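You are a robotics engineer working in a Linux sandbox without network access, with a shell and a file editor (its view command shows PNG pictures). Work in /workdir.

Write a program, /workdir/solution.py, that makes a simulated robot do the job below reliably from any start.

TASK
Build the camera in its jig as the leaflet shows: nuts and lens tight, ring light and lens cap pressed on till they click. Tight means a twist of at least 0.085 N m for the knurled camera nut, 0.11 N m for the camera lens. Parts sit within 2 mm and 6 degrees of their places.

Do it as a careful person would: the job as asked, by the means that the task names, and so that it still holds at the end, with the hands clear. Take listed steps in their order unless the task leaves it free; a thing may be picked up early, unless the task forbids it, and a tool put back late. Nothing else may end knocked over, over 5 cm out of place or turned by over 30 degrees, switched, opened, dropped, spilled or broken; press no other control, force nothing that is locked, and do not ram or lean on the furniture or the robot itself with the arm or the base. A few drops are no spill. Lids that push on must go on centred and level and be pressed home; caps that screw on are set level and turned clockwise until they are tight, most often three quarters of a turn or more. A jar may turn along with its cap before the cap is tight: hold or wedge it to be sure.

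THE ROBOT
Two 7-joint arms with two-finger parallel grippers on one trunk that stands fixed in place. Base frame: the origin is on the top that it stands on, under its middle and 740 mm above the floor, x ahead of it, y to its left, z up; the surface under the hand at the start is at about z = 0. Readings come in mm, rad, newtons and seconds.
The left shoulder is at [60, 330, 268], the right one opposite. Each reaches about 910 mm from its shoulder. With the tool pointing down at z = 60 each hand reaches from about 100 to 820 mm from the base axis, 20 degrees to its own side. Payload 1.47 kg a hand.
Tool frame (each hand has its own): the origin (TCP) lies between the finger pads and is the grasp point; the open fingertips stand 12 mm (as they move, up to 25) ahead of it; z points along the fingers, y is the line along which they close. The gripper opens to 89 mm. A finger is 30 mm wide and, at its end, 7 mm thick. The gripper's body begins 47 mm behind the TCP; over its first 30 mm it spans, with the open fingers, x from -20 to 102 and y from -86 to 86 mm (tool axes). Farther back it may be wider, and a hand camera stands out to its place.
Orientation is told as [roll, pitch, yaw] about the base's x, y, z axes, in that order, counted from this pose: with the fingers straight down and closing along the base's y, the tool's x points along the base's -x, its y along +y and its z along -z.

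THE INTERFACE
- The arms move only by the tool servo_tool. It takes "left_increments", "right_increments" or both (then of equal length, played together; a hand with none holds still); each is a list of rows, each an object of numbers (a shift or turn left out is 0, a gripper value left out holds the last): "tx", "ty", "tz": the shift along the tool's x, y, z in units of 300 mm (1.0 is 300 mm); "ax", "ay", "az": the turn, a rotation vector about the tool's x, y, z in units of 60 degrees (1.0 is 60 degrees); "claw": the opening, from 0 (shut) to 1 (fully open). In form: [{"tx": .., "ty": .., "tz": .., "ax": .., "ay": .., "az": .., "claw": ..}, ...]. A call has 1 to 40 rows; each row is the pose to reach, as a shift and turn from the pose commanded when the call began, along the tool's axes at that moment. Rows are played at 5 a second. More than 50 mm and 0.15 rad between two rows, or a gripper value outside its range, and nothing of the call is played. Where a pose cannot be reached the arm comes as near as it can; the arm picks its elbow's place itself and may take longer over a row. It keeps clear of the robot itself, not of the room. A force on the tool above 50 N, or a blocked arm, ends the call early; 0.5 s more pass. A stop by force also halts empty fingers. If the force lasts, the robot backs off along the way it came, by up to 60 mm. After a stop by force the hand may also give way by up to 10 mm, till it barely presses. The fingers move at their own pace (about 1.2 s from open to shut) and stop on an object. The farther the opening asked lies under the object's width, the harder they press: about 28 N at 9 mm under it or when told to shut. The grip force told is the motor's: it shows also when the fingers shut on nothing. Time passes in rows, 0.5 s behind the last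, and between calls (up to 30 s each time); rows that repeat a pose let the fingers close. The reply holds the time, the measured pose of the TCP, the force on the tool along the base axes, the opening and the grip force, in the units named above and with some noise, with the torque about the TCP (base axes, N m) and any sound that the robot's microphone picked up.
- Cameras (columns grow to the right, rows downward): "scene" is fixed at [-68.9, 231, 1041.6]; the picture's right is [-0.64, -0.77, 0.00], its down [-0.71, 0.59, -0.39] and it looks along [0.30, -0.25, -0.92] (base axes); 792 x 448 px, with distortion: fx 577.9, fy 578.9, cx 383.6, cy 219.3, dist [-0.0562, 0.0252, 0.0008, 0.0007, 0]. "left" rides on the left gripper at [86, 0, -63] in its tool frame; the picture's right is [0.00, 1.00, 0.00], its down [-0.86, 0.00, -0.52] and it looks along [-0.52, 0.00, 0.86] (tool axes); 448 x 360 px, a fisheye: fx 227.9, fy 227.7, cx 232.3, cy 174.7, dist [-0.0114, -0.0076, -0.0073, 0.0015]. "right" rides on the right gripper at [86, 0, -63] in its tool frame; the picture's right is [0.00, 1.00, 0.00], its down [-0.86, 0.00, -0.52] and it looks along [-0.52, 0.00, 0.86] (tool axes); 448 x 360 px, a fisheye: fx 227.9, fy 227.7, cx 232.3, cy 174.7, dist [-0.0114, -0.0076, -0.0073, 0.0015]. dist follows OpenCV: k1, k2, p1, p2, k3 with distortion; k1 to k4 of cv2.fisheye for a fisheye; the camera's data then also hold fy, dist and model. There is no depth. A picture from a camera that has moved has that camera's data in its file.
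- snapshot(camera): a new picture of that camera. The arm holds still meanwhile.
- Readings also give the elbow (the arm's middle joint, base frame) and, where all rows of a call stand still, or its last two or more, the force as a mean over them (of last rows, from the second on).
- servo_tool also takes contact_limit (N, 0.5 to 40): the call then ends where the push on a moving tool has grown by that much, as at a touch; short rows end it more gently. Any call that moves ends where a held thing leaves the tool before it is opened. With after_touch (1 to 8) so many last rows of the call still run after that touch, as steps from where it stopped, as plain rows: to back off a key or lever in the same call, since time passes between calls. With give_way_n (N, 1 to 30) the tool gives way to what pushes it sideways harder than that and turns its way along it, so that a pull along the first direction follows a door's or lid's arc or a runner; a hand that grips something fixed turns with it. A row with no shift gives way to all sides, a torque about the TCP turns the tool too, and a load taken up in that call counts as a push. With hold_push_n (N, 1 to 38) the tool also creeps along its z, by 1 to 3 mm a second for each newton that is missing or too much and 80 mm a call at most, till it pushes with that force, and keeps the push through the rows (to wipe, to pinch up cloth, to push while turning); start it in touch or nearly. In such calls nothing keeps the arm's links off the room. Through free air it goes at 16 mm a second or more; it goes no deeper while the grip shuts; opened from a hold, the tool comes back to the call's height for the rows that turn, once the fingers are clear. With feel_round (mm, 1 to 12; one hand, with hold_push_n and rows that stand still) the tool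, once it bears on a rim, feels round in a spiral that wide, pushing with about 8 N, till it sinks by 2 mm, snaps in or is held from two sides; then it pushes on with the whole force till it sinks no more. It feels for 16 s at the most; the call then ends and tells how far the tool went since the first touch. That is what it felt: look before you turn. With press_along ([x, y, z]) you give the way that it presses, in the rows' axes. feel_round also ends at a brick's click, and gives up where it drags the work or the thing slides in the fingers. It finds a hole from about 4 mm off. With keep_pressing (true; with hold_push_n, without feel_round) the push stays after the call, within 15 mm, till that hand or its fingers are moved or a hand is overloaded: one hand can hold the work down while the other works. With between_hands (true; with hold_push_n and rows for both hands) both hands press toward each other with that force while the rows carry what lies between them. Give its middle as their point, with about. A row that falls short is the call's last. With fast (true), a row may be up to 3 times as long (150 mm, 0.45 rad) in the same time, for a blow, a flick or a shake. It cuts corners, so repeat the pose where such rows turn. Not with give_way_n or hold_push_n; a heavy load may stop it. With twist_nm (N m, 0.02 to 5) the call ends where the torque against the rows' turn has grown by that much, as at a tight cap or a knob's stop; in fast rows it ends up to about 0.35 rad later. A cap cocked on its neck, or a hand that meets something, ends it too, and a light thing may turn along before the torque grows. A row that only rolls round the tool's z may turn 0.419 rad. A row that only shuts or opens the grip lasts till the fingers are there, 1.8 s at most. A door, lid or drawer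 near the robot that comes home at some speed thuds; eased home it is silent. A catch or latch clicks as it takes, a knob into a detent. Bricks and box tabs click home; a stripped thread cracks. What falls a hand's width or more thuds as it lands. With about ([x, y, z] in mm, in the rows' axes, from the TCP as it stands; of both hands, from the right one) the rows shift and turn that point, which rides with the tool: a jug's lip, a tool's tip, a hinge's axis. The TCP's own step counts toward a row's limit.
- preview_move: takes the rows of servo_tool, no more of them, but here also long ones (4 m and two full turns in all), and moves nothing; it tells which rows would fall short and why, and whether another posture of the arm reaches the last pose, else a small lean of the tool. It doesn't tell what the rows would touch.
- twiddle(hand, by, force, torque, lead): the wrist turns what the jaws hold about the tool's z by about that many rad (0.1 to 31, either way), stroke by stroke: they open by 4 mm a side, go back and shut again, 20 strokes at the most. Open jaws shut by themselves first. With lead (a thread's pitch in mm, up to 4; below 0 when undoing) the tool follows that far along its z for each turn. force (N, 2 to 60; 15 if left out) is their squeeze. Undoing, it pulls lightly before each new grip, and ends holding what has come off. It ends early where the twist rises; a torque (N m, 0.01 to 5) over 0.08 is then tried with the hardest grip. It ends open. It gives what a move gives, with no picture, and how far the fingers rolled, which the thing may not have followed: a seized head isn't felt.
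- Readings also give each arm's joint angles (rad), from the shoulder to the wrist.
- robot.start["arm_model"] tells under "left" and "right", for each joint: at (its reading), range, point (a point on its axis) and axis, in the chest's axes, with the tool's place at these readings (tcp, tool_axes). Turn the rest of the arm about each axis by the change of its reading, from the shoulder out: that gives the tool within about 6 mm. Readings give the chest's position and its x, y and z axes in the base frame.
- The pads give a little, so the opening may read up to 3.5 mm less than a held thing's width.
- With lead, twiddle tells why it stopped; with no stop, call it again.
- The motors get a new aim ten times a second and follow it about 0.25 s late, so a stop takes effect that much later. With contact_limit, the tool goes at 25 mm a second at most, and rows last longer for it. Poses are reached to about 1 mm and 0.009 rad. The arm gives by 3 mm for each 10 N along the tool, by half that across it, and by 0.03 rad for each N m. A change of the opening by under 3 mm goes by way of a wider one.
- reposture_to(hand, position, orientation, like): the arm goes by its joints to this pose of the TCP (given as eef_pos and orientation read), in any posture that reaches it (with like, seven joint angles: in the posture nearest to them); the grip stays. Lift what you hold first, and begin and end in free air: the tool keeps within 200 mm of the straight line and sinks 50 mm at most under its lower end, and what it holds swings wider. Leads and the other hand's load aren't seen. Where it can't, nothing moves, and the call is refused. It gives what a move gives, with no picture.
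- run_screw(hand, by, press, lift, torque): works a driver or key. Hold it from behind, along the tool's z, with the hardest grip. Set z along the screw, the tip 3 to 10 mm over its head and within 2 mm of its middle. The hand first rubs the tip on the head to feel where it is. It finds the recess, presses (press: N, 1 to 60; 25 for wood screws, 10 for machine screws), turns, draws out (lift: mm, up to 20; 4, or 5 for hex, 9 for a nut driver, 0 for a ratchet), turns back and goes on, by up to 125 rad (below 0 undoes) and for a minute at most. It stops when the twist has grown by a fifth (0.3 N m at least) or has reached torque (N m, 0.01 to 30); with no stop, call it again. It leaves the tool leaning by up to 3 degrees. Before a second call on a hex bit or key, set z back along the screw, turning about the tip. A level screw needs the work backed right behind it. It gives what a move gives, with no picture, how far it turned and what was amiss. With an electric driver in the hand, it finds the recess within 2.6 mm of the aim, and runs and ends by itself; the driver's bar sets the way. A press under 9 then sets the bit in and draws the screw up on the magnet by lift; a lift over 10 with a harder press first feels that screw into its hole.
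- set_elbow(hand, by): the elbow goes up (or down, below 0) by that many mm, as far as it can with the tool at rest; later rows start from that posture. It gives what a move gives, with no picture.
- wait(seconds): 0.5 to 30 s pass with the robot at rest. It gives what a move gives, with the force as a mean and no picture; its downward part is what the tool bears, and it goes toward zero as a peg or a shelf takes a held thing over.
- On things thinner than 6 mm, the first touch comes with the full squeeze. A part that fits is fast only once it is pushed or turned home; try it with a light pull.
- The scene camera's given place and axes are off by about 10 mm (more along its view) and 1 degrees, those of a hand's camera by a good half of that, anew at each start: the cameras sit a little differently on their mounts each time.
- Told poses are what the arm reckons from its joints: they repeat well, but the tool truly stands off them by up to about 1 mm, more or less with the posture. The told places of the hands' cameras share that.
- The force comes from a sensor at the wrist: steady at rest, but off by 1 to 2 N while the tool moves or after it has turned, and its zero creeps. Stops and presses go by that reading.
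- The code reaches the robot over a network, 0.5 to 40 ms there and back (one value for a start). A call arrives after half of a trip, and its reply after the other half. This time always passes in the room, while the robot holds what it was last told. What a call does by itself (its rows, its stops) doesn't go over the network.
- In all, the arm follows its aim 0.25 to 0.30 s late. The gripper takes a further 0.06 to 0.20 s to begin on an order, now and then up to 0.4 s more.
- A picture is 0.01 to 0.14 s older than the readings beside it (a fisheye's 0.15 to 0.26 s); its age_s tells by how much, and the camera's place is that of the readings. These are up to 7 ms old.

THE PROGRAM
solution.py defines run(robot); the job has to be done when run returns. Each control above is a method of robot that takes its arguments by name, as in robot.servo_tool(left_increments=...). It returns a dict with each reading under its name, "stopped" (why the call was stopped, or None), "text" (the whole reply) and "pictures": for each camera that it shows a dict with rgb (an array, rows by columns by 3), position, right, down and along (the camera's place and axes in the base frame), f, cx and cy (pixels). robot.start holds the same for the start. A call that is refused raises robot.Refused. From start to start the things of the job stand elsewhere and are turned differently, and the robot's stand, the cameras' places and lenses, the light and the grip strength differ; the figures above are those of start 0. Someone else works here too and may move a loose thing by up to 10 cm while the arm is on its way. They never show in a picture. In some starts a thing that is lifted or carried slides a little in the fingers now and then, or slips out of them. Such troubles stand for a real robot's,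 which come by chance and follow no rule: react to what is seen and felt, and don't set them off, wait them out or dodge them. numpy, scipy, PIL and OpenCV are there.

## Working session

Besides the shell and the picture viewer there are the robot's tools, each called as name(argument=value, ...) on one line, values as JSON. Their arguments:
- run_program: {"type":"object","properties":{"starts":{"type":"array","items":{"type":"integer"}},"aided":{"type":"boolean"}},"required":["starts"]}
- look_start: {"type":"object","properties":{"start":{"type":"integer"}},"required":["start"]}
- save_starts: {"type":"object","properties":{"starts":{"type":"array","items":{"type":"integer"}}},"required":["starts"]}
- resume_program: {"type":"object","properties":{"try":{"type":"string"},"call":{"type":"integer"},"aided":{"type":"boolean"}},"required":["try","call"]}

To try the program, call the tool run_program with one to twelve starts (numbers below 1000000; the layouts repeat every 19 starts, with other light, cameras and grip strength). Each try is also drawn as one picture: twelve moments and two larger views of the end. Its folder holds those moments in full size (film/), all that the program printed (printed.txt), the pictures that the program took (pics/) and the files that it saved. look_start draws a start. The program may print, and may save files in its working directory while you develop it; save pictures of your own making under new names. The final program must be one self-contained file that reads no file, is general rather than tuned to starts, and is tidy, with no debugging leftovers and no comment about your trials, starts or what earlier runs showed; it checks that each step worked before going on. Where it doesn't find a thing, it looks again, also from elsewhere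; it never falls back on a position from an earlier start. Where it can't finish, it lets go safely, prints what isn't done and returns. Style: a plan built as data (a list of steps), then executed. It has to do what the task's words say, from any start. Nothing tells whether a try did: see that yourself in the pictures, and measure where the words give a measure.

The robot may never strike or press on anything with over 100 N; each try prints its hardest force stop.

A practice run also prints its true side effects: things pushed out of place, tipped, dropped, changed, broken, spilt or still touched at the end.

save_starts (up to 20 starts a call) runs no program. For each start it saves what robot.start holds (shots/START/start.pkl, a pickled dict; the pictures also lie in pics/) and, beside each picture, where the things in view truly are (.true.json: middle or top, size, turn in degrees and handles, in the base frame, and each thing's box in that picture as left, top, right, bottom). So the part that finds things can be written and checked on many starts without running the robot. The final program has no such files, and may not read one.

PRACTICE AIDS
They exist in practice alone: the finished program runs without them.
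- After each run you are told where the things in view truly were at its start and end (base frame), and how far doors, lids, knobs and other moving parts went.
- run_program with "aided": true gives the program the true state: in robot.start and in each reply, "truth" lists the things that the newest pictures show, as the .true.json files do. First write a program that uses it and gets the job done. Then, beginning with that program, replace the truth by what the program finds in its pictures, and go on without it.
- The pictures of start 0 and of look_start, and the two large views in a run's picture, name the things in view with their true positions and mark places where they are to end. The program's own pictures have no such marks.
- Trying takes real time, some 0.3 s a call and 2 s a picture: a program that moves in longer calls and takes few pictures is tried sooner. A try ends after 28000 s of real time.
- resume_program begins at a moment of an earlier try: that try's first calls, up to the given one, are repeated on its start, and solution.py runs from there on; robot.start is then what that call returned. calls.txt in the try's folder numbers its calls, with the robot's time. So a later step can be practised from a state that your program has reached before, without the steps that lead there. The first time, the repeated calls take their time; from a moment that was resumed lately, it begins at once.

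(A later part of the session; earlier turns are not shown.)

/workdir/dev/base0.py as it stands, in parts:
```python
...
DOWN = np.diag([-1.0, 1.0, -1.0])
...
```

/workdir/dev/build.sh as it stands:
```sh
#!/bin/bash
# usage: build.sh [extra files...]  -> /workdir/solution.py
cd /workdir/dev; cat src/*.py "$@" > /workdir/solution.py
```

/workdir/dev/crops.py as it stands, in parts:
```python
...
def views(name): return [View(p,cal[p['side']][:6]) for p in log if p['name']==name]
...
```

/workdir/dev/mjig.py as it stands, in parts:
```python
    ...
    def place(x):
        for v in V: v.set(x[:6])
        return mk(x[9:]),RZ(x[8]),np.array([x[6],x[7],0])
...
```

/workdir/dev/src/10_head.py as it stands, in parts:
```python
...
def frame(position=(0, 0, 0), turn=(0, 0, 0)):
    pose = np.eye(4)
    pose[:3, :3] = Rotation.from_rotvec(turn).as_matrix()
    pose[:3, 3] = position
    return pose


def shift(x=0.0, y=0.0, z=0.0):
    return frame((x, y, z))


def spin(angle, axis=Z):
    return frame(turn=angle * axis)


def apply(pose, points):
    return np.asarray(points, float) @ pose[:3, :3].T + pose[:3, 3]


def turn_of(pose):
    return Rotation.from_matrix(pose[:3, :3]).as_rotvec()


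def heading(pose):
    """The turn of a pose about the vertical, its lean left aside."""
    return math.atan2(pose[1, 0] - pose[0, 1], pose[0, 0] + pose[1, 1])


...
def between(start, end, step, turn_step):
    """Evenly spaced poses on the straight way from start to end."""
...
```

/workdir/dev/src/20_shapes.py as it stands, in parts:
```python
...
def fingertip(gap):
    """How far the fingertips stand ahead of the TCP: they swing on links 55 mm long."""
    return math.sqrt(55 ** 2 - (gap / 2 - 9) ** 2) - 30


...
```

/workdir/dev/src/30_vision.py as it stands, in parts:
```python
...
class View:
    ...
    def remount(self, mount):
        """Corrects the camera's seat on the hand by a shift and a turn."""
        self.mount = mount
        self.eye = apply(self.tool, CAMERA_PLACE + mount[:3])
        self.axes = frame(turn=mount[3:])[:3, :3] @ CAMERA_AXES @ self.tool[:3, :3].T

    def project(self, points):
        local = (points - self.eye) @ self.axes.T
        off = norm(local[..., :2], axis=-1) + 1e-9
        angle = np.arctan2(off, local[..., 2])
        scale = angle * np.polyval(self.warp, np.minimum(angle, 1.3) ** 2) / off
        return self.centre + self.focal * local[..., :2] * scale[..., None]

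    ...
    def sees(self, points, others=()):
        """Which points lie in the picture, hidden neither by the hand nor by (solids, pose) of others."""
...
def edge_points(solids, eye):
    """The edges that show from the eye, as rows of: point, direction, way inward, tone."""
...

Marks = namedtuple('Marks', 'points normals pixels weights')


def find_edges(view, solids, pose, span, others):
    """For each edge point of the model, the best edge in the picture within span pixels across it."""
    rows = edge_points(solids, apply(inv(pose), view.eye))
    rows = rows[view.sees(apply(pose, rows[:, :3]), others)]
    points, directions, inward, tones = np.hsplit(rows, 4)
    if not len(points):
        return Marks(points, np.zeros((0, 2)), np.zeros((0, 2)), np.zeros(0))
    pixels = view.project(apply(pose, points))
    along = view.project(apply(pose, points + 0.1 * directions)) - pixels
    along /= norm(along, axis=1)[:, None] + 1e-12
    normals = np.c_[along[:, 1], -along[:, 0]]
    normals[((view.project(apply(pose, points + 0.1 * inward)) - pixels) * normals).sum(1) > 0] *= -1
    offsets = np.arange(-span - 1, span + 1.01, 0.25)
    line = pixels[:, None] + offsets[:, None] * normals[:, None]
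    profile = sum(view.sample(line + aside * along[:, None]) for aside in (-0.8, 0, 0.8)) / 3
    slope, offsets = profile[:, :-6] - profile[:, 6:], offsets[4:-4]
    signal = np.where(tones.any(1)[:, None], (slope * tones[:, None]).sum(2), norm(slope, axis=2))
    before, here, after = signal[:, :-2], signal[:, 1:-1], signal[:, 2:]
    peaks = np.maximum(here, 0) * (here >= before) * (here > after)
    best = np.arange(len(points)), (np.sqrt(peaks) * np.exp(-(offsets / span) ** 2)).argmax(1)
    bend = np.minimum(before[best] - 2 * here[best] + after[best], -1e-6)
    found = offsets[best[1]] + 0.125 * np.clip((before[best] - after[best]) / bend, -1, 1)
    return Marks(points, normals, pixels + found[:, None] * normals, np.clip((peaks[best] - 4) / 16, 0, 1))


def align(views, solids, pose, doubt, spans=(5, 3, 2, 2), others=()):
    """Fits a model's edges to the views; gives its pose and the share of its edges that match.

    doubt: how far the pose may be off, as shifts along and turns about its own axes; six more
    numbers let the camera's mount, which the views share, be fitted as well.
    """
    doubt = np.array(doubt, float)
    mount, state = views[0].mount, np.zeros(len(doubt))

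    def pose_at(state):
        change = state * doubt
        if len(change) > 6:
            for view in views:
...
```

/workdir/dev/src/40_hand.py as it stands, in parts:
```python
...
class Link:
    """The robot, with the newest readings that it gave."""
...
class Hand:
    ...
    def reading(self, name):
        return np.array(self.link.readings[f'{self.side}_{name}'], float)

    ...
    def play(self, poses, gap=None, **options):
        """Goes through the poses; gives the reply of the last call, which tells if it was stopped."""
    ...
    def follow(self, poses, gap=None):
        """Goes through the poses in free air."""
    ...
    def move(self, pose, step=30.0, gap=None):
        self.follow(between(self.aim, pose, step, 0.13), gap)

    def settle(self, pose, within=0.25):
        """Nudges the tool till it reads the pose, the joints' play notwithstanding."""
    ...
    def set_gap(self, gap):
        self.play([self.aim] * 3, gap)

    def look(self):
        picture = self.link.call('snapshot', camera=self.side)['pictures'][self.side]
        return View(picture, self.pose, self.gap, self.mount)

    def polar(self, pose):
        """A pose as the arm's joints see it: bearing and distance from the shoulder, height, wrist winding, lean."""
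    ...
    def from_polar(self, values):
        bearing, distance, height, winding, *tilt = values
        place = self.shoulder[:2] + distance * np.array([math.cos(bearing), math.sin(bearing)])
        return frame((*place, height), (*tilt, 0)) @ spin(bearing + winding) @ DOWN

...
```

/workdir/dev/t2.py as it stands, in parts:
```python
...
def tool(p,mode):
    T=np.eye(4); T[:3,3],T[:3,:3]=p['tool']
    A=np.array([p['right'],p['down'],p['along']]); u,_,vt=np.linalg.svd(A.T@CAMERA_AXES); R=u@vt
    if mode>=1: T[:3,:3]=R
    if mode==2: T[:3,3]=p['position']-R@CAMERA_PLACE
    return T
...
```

```bash
cd /workdir/dev; python3 - <<'EOF'
s=open('src/30_vision.py').read()
old=s[s.index("Marks = namedtuple"):s.index("    offsets = np.arange(-span - 1")]
new='''Marks = namedtuple('Marks', 'points normals pixels weights')


def shown_edges(view, solids, pose, others=()):
    """The model's edge points in sight, with their tones, pixels and outward normals in the picture."""
    rows = edge_points(solids, apply(inv(pose), view.eye))
    points, directions, inward, tones = np.hsplit(rows[view.sees(apply(pose, rows[:, :3]), others)], 4)
    pixels = view.project(apply(pose, points))
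    along = view.project(apply(pose, points + 0.1 * directions)) - pixels
    normals = along[:, ::-1] * [1, -1] / (norm(along, axis=1)[:, None] + 1e-12)
    normals[((view.project(apply(pose, points + 0.1 * inward)) - pixels) * normals).sum(1) > 0] *= -1
    return points, tones, pixels, normals


def contrast(slope, tones):
    """How strongly colour steps (points x samples x 3) speak for edges of these tones."""
    return np.where(tones.any(1)[:, None], (slope * tones[:, None]).sum(2), norm(slope, axis=2))


def search(views, solids, poses, reach, step):
    """Tries the poses, shifted by up to reach along x, y and z; gives the best one and its score."""
    axes = [np.arange(-(r // step), r // step + 1) * step for r in reach]
    offsets = np.stack(np.meshgrid(*axes), -1).reshape(-1, 3).astype(np.float32)
    totals, counts = np.zeros((len(poses), len(offsets))), np.zeros((len(poses), 1))
    for view in views:
        blur = max(0.7, 0.55 * step * view.focal[0] / norm(view.eye - poses[0][:3, 3]))
        soft = cv2.GaussianBlur(view.image, (0, 0), blur)
        slopes = [cv2.Sobel(soft, cv2.CV_32F, *order) * (-0.31 * blur) for order in ((1, 0), (0, 1))]
        for index, pose in enumerate(poses):
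            edges = shown_edges(view, solids, pose)
            points, tones, _, normals = (column[::1 + len(edges[0]) // 130] for column in edges)
            if len(points):
                pixels = view.project(apply(pose, points)[:, None] + offsets).astype(np.float32)
                slope = sum(cv2.remap(slopes[k], pixels, None, cv2.INTER_LINEAR) * normals[:, k, None, None]
                            for k in (0, 1))
                totals[index] += np.tanh(contrast(slope, tones) / 30).sum(0)
                counts[index] += len(points)
    scores = totals / np.maximum(counts, 15)
    index, best = np.unravel_index(scores.argmax(), scores.shape)
    return frame(offsets[best]) @ poses[index], float(scores[index, best])


def find_edges(view, solids, pose, span, others):
    """For each edge point of the model, the best edge in the picture within span pixels across it."""
    points, tones, pixels, normals = shown_edges(view, solids, pose, others)
    if not len(points):
        return Marks(points, normals, pixels, np.zeros(0))
    along = normals[:, ::-1] * [1, -1]
'''
s=s.replace(old,new)
s=s.replace('''    slope, offsets = profile[:, :-6] - profile[:, 6:], offsets[4:-4]
    signal = np.where(tones.any(1)[:, None], (slope * tones[:, None]).sum(2), norm(slope, axis=2))
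''','''    signal, offsets = contrast(profile[:, :-6] - profile[:, 6:], tones), offsets[4:-4]
''')
open('src/30_vision.py','w').write(s)
EOF
cat > src/50_calib.py <<'EOF'
# ---------------------------------------------------------------- calibrating on the jig

def upright(position, yaw):
    """The tool's pose with the fingers straight down."""
    return frame(position) @ spin(yaw) @ DOWN


def calibration_poses(hand, jig):
    """Poses over the jig that differ enough to tell the camera's seat from the jig's place."""
    over = jig[:3, 3] + 108 * Z
    bearing = hand.polar(upright(over, 0))[0]
    poses = []
    for quarter in (1, 2, 3):
        centred = upright(over, bearing + hand.sign * quarter * math.pi / 2)
        poses += [centred, centred @ shift(x=-55)]
        if quarter == 2:
            poses += [frame(over) @ spin(tilt, centred[:3, 0]) @ frame(-over) @ centred @ shift(-15, 40 * tilt, -20)
                      for tilt in (0.35, -0.35)]
    return poses


def calibrate(views, jig):
    """The camera's mount and the jig's pose, from views of the bare jig."""
    mount, places = np.zeros(6), []
    for view in views:
        view.remount(mount)
        found, _ = search([view], JIG, [jig], (27, 27, 12), 3.0)
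        found, _ = search([view], JIG, [found @ spin(a) for a in (-0.04, 0, 0.04)], (3, 3, 5), 1.0)
        places.append(found[:3, 3])
    # Each view finds the jig off its true place by the camera's shift, turned with the tool.
    terms = np.vstack([np.c_[np.eye(3), -view.tool[:3, :3]] for view in views] + [10 * np.eye(6)[2]])
    seen, weights = np.r_[np.ravel(places), 0], np.ones(len(terms))
    for _ in range(6):
        answer = np.linalg.lstsq(terms * weights[:, None], seen * weights, rcond=None)[0]
        weights = 1 / np.sqrt(1 + ((terms @ answer - seen) / 1.5) ** 2)
    for view in views:
        view.remount(np.r_[answer[3:], 0, 0, 0])
    jig = frame(answer[:3]) @ spin(heading(jig))
    jig, match = align(views, JIG, jig, [3, 3, 1, 1e-4, 1e-4, 0.05, 3, 3, 3, 0.02, 0.02, 0.02], (6, 4, 3, 2, 2, 2))
    return views[0].mount, jig, match


EOF
cat > dbg.py <<'EOF'
# ---- dev helpers
import pickle, time
np.set_printoptions(precision=2, suppress=True, linewidth=200)
LOG = []
def keep(tag, view, **kw):
    LOG.append(dict(tag=tag, rgb=view.image.astype(np.uint8), centre=view.centre, focal=view.focal, warp=view.warp, tool=view.tool, gap=view.gap, mount=view.mount, **kw))
    return view
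def dump(): pickle.dump(LOG, open('log.pkl', 'wb'))
def extra(rep): return ' | '.join(l for l in rep['text'].split('\n') if not l.startswith(('t:', 'left_', 'right_', 'chest ', 'left joints', 'right joints')))
def p6(T): return np.r_[T[:3, 3], np.degrees(turn_of(T))]
def say(h, tag, rep=None):
    print(f'[{h.link.readings["t"]:.0f}] {tag}: tcp', h.pose[:3, 3], 'tip %.1f' % (h.pose[2, 3] - fingertip(h.gap)), 'F', h.reading('force'), 'M', h.reading('wrist_torque'), 'gap', h.gap, h.reading('grasp_force'), extra(rep) if rep else '')
EOF
cat > exp_common.py <<'EOF'
def truth_pose(robot, name, i=0):
    t = [t for t in robot.start['truth'] if t['name'] == name][i]
    return shift(t['centre'][0], t['centre'][1], t['foot_top_z'][0]) @ spin(math.radians(t['yaw'] + 90))
def travel(h, pose, z=170):
    a = h.aim.copy(); a[2, 3] = max(z, a[2, 3]); b = pose.copy(); b[2, 3] = max(z, b[2, 3])
    h.follow(between(h.aim, a, 30, .13) + h.arc(a, b) + between(b, pose, 30, .13))
def park(h): travel(h, h.from_polar([h.sign * 0.52, 400, 280, math.pi, 0, 0]))
def calib(h, jig):
    V = []
    for i, p in enumerate(calibration_poses(h, jig)):
        if i == 0: travel(h, p)
        else: h.follow(h.arc(h.aim, p))
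        V.append(h.look())
    t = time.time(); h.mount, h.jig, m = calibrate(V, jig)
    for v in V: keep('calib', v, pose=h.jig, side=h.side)
    print('calib', h.side, h.mount[:3], np.degrees(h.mount[3:]), p6(h.jig), m, round(time.time() - t, 1), repr(h.mount.tolist()), repr(h.jig.tolist()))
def grip_frame(part, pose, spin_angle, bite, width=None):
    return pose @ spin(spin_angle) @ shift(z=bite + fingertip(width or part.width)) @ DOWN
def pick(h, part, pose, yaw, bite=None, width=None, squeeze=0.0):
    bite = part.bite[0] if bite is None else bite; width = width or part.width
    if not part.sides: pose = frame(pose[:3, 3]) @ spin(yaw); ang = 0
    else: ang = round((yaw - heading(pose)) / (math.pi / 2)) * math.pi / 2
    g = grip_frame(part, pose, ang, bite, width)
    hover = g @ shift(z=-(part.height - bite + 8))
    top = upright(hover[:3, 3] + 25 * Z, heading(hover @ DOWN)) @ shift(x=-50)
    travel(h, top); V = [h.look()]; h.move(shift(z=25) @ hover); h.move(hover); V.append(h.look())
    tilt = 0.15 if part is PLATE else 0.003
    if part is PLATE: pose, s = search(V, part.solids, [pose @ frame(turn=(a, b, 0)) for a in (-.12, 0, .12) for b in (-.12, 0, .12)], (3, 3, 8), 1.0)
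    else: pose, s = search(V, part.solids, [pose], (4, 4, 0), 1.0)
    pose, m = align(V, part.solids, pose, [2, 2, 1.0 if part is not PLATE else 3, tilt, tilt, .05 if part.sides else 1e-4], (3, 2, 2))
    for v in V: keep('pre ' + part.name, v, pose=pose, part=part.name)
    print(part.name, 'at', p6(pose), round(s, 2), round(m, 2))
    g = grip_frame(part, pose, ang, bite, width)
    h.move(g @ shift(z=-(part.height - bite + 3)), gap=width + 10); h.set_gap(width + 10)
    h.move(g, 10); h.settle(g, 0.35)
    held = inv(h.pose) @ pose
    h.set_gap(squeeze); say(h, 'gripped')
    held[1, 3] = 0
    h.move(shift(z=30) @ h.aim, 12)
    return held
def inhand(h, part, held, tag='held'):
    v = h.look()
    pose, m = align([v], part.solids, h.pose @ held, [1, 1, 1, .03, .03, .03 if part.sides else 1e-4], (4, 3, 2, 2))
    keep(tag + ' ' + part.name, v, pose=pose, part=part.name)
    print('  in hand change', p6(inv(held) @ inv(h.pose) @ pose), round(m, 2))
    return inv(h.pose) @ pose
def lower(h, dz, limit=3, step=2.0):
    rep = h.play(between(h.aim, shift(z=-dz) @ h.aim, step, .1) + [shift(z=-dz) @ h.aim], contact_limit=limit)
    return rep
def put(h, part, held, seat, entry, use_seen=False, limit=3):
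    """seat: part pose when home; entry: height of its underside where it first meets something"""
    over = shift(z=entry + 1.5 - seat[2, 3]) @ seat
    travel(h, shift(z=8) @ over @ inv(held), 150)
    seen = inhand(h, part, held, 'over')
    if use_seen: held = seen
    h.move(over @ inv(held), 5); h.settle(over @ inv(held))
    say(h, 'hover'); print('  part error', p6(inv(over) @ h.pose @ held))
    rep = lower(h, entry + 1.5 - seat[2, 3] + 1.5, limit)
    say(h, 'lowered', rep); print('  part vs seat', p6(inv(seat) @ h.pose @ held))
    return held
def let_go(h, part, seat, width=None):
    h.set_gap((width or part.width) + 8); say(h, 'opened')
    h.move(shift(z=35) @ h.aim, 15); h.set_gap(OPEN)
    v = h.look(); pose, m = align([v], part.solids, seat, [1, 1, 1, .03, .03, .03 if part.sides else 1e-4], (4, 3, 2, 2))
    keep('placed ' + part.name, v, pose=pose, part=part.name); print('  placed vs seat', p6(inv(seat) @ pose), round(m, 2))
def show_truth(link, *names):
    for t in link.readings.get('truth', []):
        if t['name'] in names: print('   truth', t['name'], t['centre'], t['yaw'], t['tilt'], t['foot_top_z'])
EOF
cat > exp1.py <<'EOF'
def run(robot):
    link = Link(robot); L, R = Hand(link, 'left'), Hand(link, 'right')
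    jig = truth_pose(robot, 'camera back') @ shift(5, -4, -16)
    try:
        park(L); calib(R, jig); park(R); calib(L, jig)
        h = L
        for part, i, yaw, at, z, entry, yaw2 in [(POWER_BOARD, 0, 0, (0, 0), 35, 78, 0), (SPACER, 0, 2.4, STUDS[0], 36.6, 78, 0.8), (SPACER, 1, 0, STUDS[1], 36.6, 78, 0.8), (SENSOR_BOARD, 0, 0, (0, 0), 52.6, 78, 0)]:
            held = pick(h, part, truth_pose(robot, part.name, i), yaw)
            inhand(h, part, held)
            seat = h.jig @ shift(*at, z) @ spin(yaw2)
            put(h, part, held, seat, entry)
            let_go(h, part, seat)
            h.move(shift(z=0.1) @ h.aim); show_truth(link, part.name)
    finally: dump()
EOF
./build.sh dbg.py exp_common.py exp1.py
```

```text
(no output)
```

run_program(starts=[0], aided=true)

```text
start 0: the program ran to its end; ended at 202 s after 147 calls; force stops 0; side effects: none; picture: runs/008_start0/film.png
truly, at the start (base frame, mm): power board middle [417.0, 329.0, 21.0], turned -90.0 degrees; board spacer middle [263.0, 153.0, 8.0], turned -112.0 degrees; board spacer middle [443.0, 153.0, 8.0], turned 68.0 degrees; sensor board middle [417.0, 241.0, 18.0], turned -90.0 degrees; camera shell middle [200.0, 292.0, 17.0], turned 155.0 degrees; front plate middle [509.0, -200.0, 11.0], turned -110.0 degrees; infrared filter middle [251.0, 8.0, 6.0], turned -23.0 degrees; knurled camera nut middle [235.0, 52.0, 8.0], turned -19.0 degrees; knurled camera nut middle [148.0, 53.0, 8.0], turned -35.0 degrees; camera lens middle [124.0, -180.0, 25.0], turned -4.0 degrees; ring light middle [203.0, -65.0, 6.0], turned 6.0 degrees; lens cap middle [453.0, 65.0, 6.0], turned -8.0 degrees; camera board tray middle [355.0, 285.0, 8.0], turned -90.0 degrees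; camera optics tray middle [365.0, -136.0, 8.0], turned -92.0 degrees; camera back middle [355.0, 80.0, 47.0], turned -90.0 degrees; camera jig middle [355.0, 80.0, 11.0], turned -90.0 degrees
truly, at the end (base frame, mm): power board middle [354.0, 80.0, 41.0], turned -90.0 degrees; board spacer middle [374.0, 61.0, 45.0], turned 155.0 degrees; board spacer middle [336.0, 98.0, 45.0], turned 114.0 degrees; sensor board middle [355.0, 79.0, 56.0], turned -90.0 degrees; camera shell middle [200.0, 292.0, 17.0], turned 155.0 degrees; front plate middle [509.0, -200.0, 11.0], turned -110.0 degrees; infrared filter middle [251.0, 8.0, 6.0], turned -23.0 degrees; knurled camera nut middle [235.0, 52.0, 8.0], turned -19.0 degrees; knurled camera nut middle [148.0, 53.0, 8.0], turned -35.0 degrees; camera lens middle [124.0, -180.0, 25.0], turned -4.0 degrees; ring light middle [203.0, -65.0, 6.0], turned 6.0 degrees; lens cap middle [453.0, 65.0, 6.0], turned -8.0 degrees; camera back middle [355.0, 80.0, 47.0], turned -90.0 degrees; camera jig middle [355.0, 80.0, 11.0], turned -90.0 degrees; camera board tray middle [355.0, 285.0, 8.0], turned -90.0 degrees; camera optics tray middle [365.0, -136.0, 8.0], turned -92.0 degrees
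nd): the force on the tool changed by as much as was asked; the commanded pose now lies on the row's line, as far along as the tool got
  part vs seat [-0.45 -0.1   0.01  0.01  0.14 -0.26]
[134] opened: tcp [374.2  60.5  71.2] tip 46.2 F [ 0.1 -0.4  0.6] M [0.03 0.   0.  ] gap 19.5 0.1 
  placed vs seat [ 0.11  0.4  -0.08 -0.22 -0.09 -0.  ] 0.77
   truth board spacer [374.0, 61.0, 45.0] 156.0 0 [37.0, 53.0]
   truth board spacer [443.0, 153.0, 8.0] 68.0 0 [0.0, 16.0]
board spacer at [443.74 153.11  -1.24  -0.     0.01  -0.  ] 0.79 0.86
[151] gripped: tcp [443.7 153.   33.1] tip 8.2 F [-0.1 -3.1 -0.9] M [ 0.44 -0.01  0.01] gap 11.7 27.7 
  in hand change [0.15 0.12 0.09 0.29 0.39 0.  ] 0.55
  in hand change [ 0.08  0.17  0.19  0.28 -0.12  0.  ] 0.56
[160] hover: tcp [336.3  98.8 114.1] tip 89.2 F [-0.4 -0.1 -0.1] M [ 0.   -0.06  0.  ] gap 11.7 28.4 
  part error [-0.21 -0.1   0.16  0.05  0.18 -0.14]
[165] lowered: tcp [336.6  99.3  69.7] tip 44.8 F [ 0.1 -0.1  0.4] M [0.01 0.   0.  ] gap 11.7 27.3 stopped in row 24 (left hand): the force on the tool changed by as much as was asked; the commanded pose now lies on the row's line, as far along as the tool got
  part vs seat [ 0.36  0.03 -0.98  0.05  0.18 -0.14]
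[167] opened: tcp [336.7  99.   71.3] tip 46.3 F [-0.8  0.5  3.2] M [-0.04  0.02 -0.02] gap 19.5 0.0 
  placed vs seat [-0.16 -0.24 -0.21  0.09 -0.19 -0.  ] 0.8
   truth board spacer [374.0, 61.0, 45.0] 156.0 0 [37.0, 53.0]
   truth board spacer [336.0, 99.0, 45.0] 114.0 0 [37.0, 53.0]
sensor board at [417.23 241.44  14.15   0.01   0.06  -0.17] 0.57 0.72
[182] gripped: tcp [417.3 241.4  33.6] tip 10.7 F [ 0.2 -3.1 -0.6] M [0.44 0.05 0.  ] gap 48.1 27.0 
  in hand change [ 0.42 -0.03 -0.06  0.16  0.14  0.23] 0.53
  in hand change [ 0.1   0.   -0.2  -0.91  0.29  0.26] 0.46
[195] hover: tcp [355.5  79.   98.6] tip 75.7 F [ 0.2 -2.9 -0.9] M [ 0.41  0.04 -0.01] gap 48.1 27.5 
  part error [ 0.23 -1.02 -0.15 -0.1   0.06 -0.2 ]
[196] lowered: tcp [355.6  79.   95.9] tip 73.0 F [ 0.   0.  -0.1] M [ 0.02  0.01 -0.01] gap 48.1 27.2 stopped in row 4 (left hand): the force on the tool changed by as much as was asked; the commanded pose now lies on the row's line, as far along as the tool got
  part vs seat [ 0.31 -1.02 24.41 -0.1   0.12 -0.2 ]
[198] opened: tcp [355.7  79.   95.9] tip 74.2 F [ 0.  -0.2 -0.2] M [ 0.02  0.   -0.01] gap 55.6 0.1 
  placed vs seat [ 0.31 -0.98 -0.49  0.28  0.06  0.11] 0.53
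   truth sensor board [355.0, 79.0, 56.0] -90.0 0 [53.0, 59.0]
```

```bash
cd /workdir; ls; ls dev dev/src runs; wc -l dev/src/*.py dev/*.py
```

```text
all_truth.txt
dev
pics
runs
shots
solution.py
start0
dev:
ba.py
base0.py
build.sh
cal0_left.pkl
cal0_right.pkl
crops.py
dbg.py
exp1.py
exp_common.py
mjig.py
mparts.py
src
t1.py
t2.py
util.py
vis0.py

dev/src:
10_head.py
20_shapes.py
30_vision.py
40_hand.py
50_calib.py

runs:
002_start2
003_start2
004_start2
005_start0
006_start0
007_start0
008_start0
   73 dev/src/10_head.py
   95 dev/src/20_shapes.py
  213 dev/src/30_vision.py
  123 dev/src/40_hand.py
   42 dev/src/50_calib.py
   31 dev/ba.py
   43 dev/base0.py
   15 dev/crops.py
   12 dev/dbg.py
   14 dev/exp1.py
   68 dev/exp_common.py
   21 dev/mjig.py
   38 dev/mparts.py
   16 dev/t1.py
   19 dev/t2.py
   27 dev/util.py
  146 dev/vis0.py
  996 total
```

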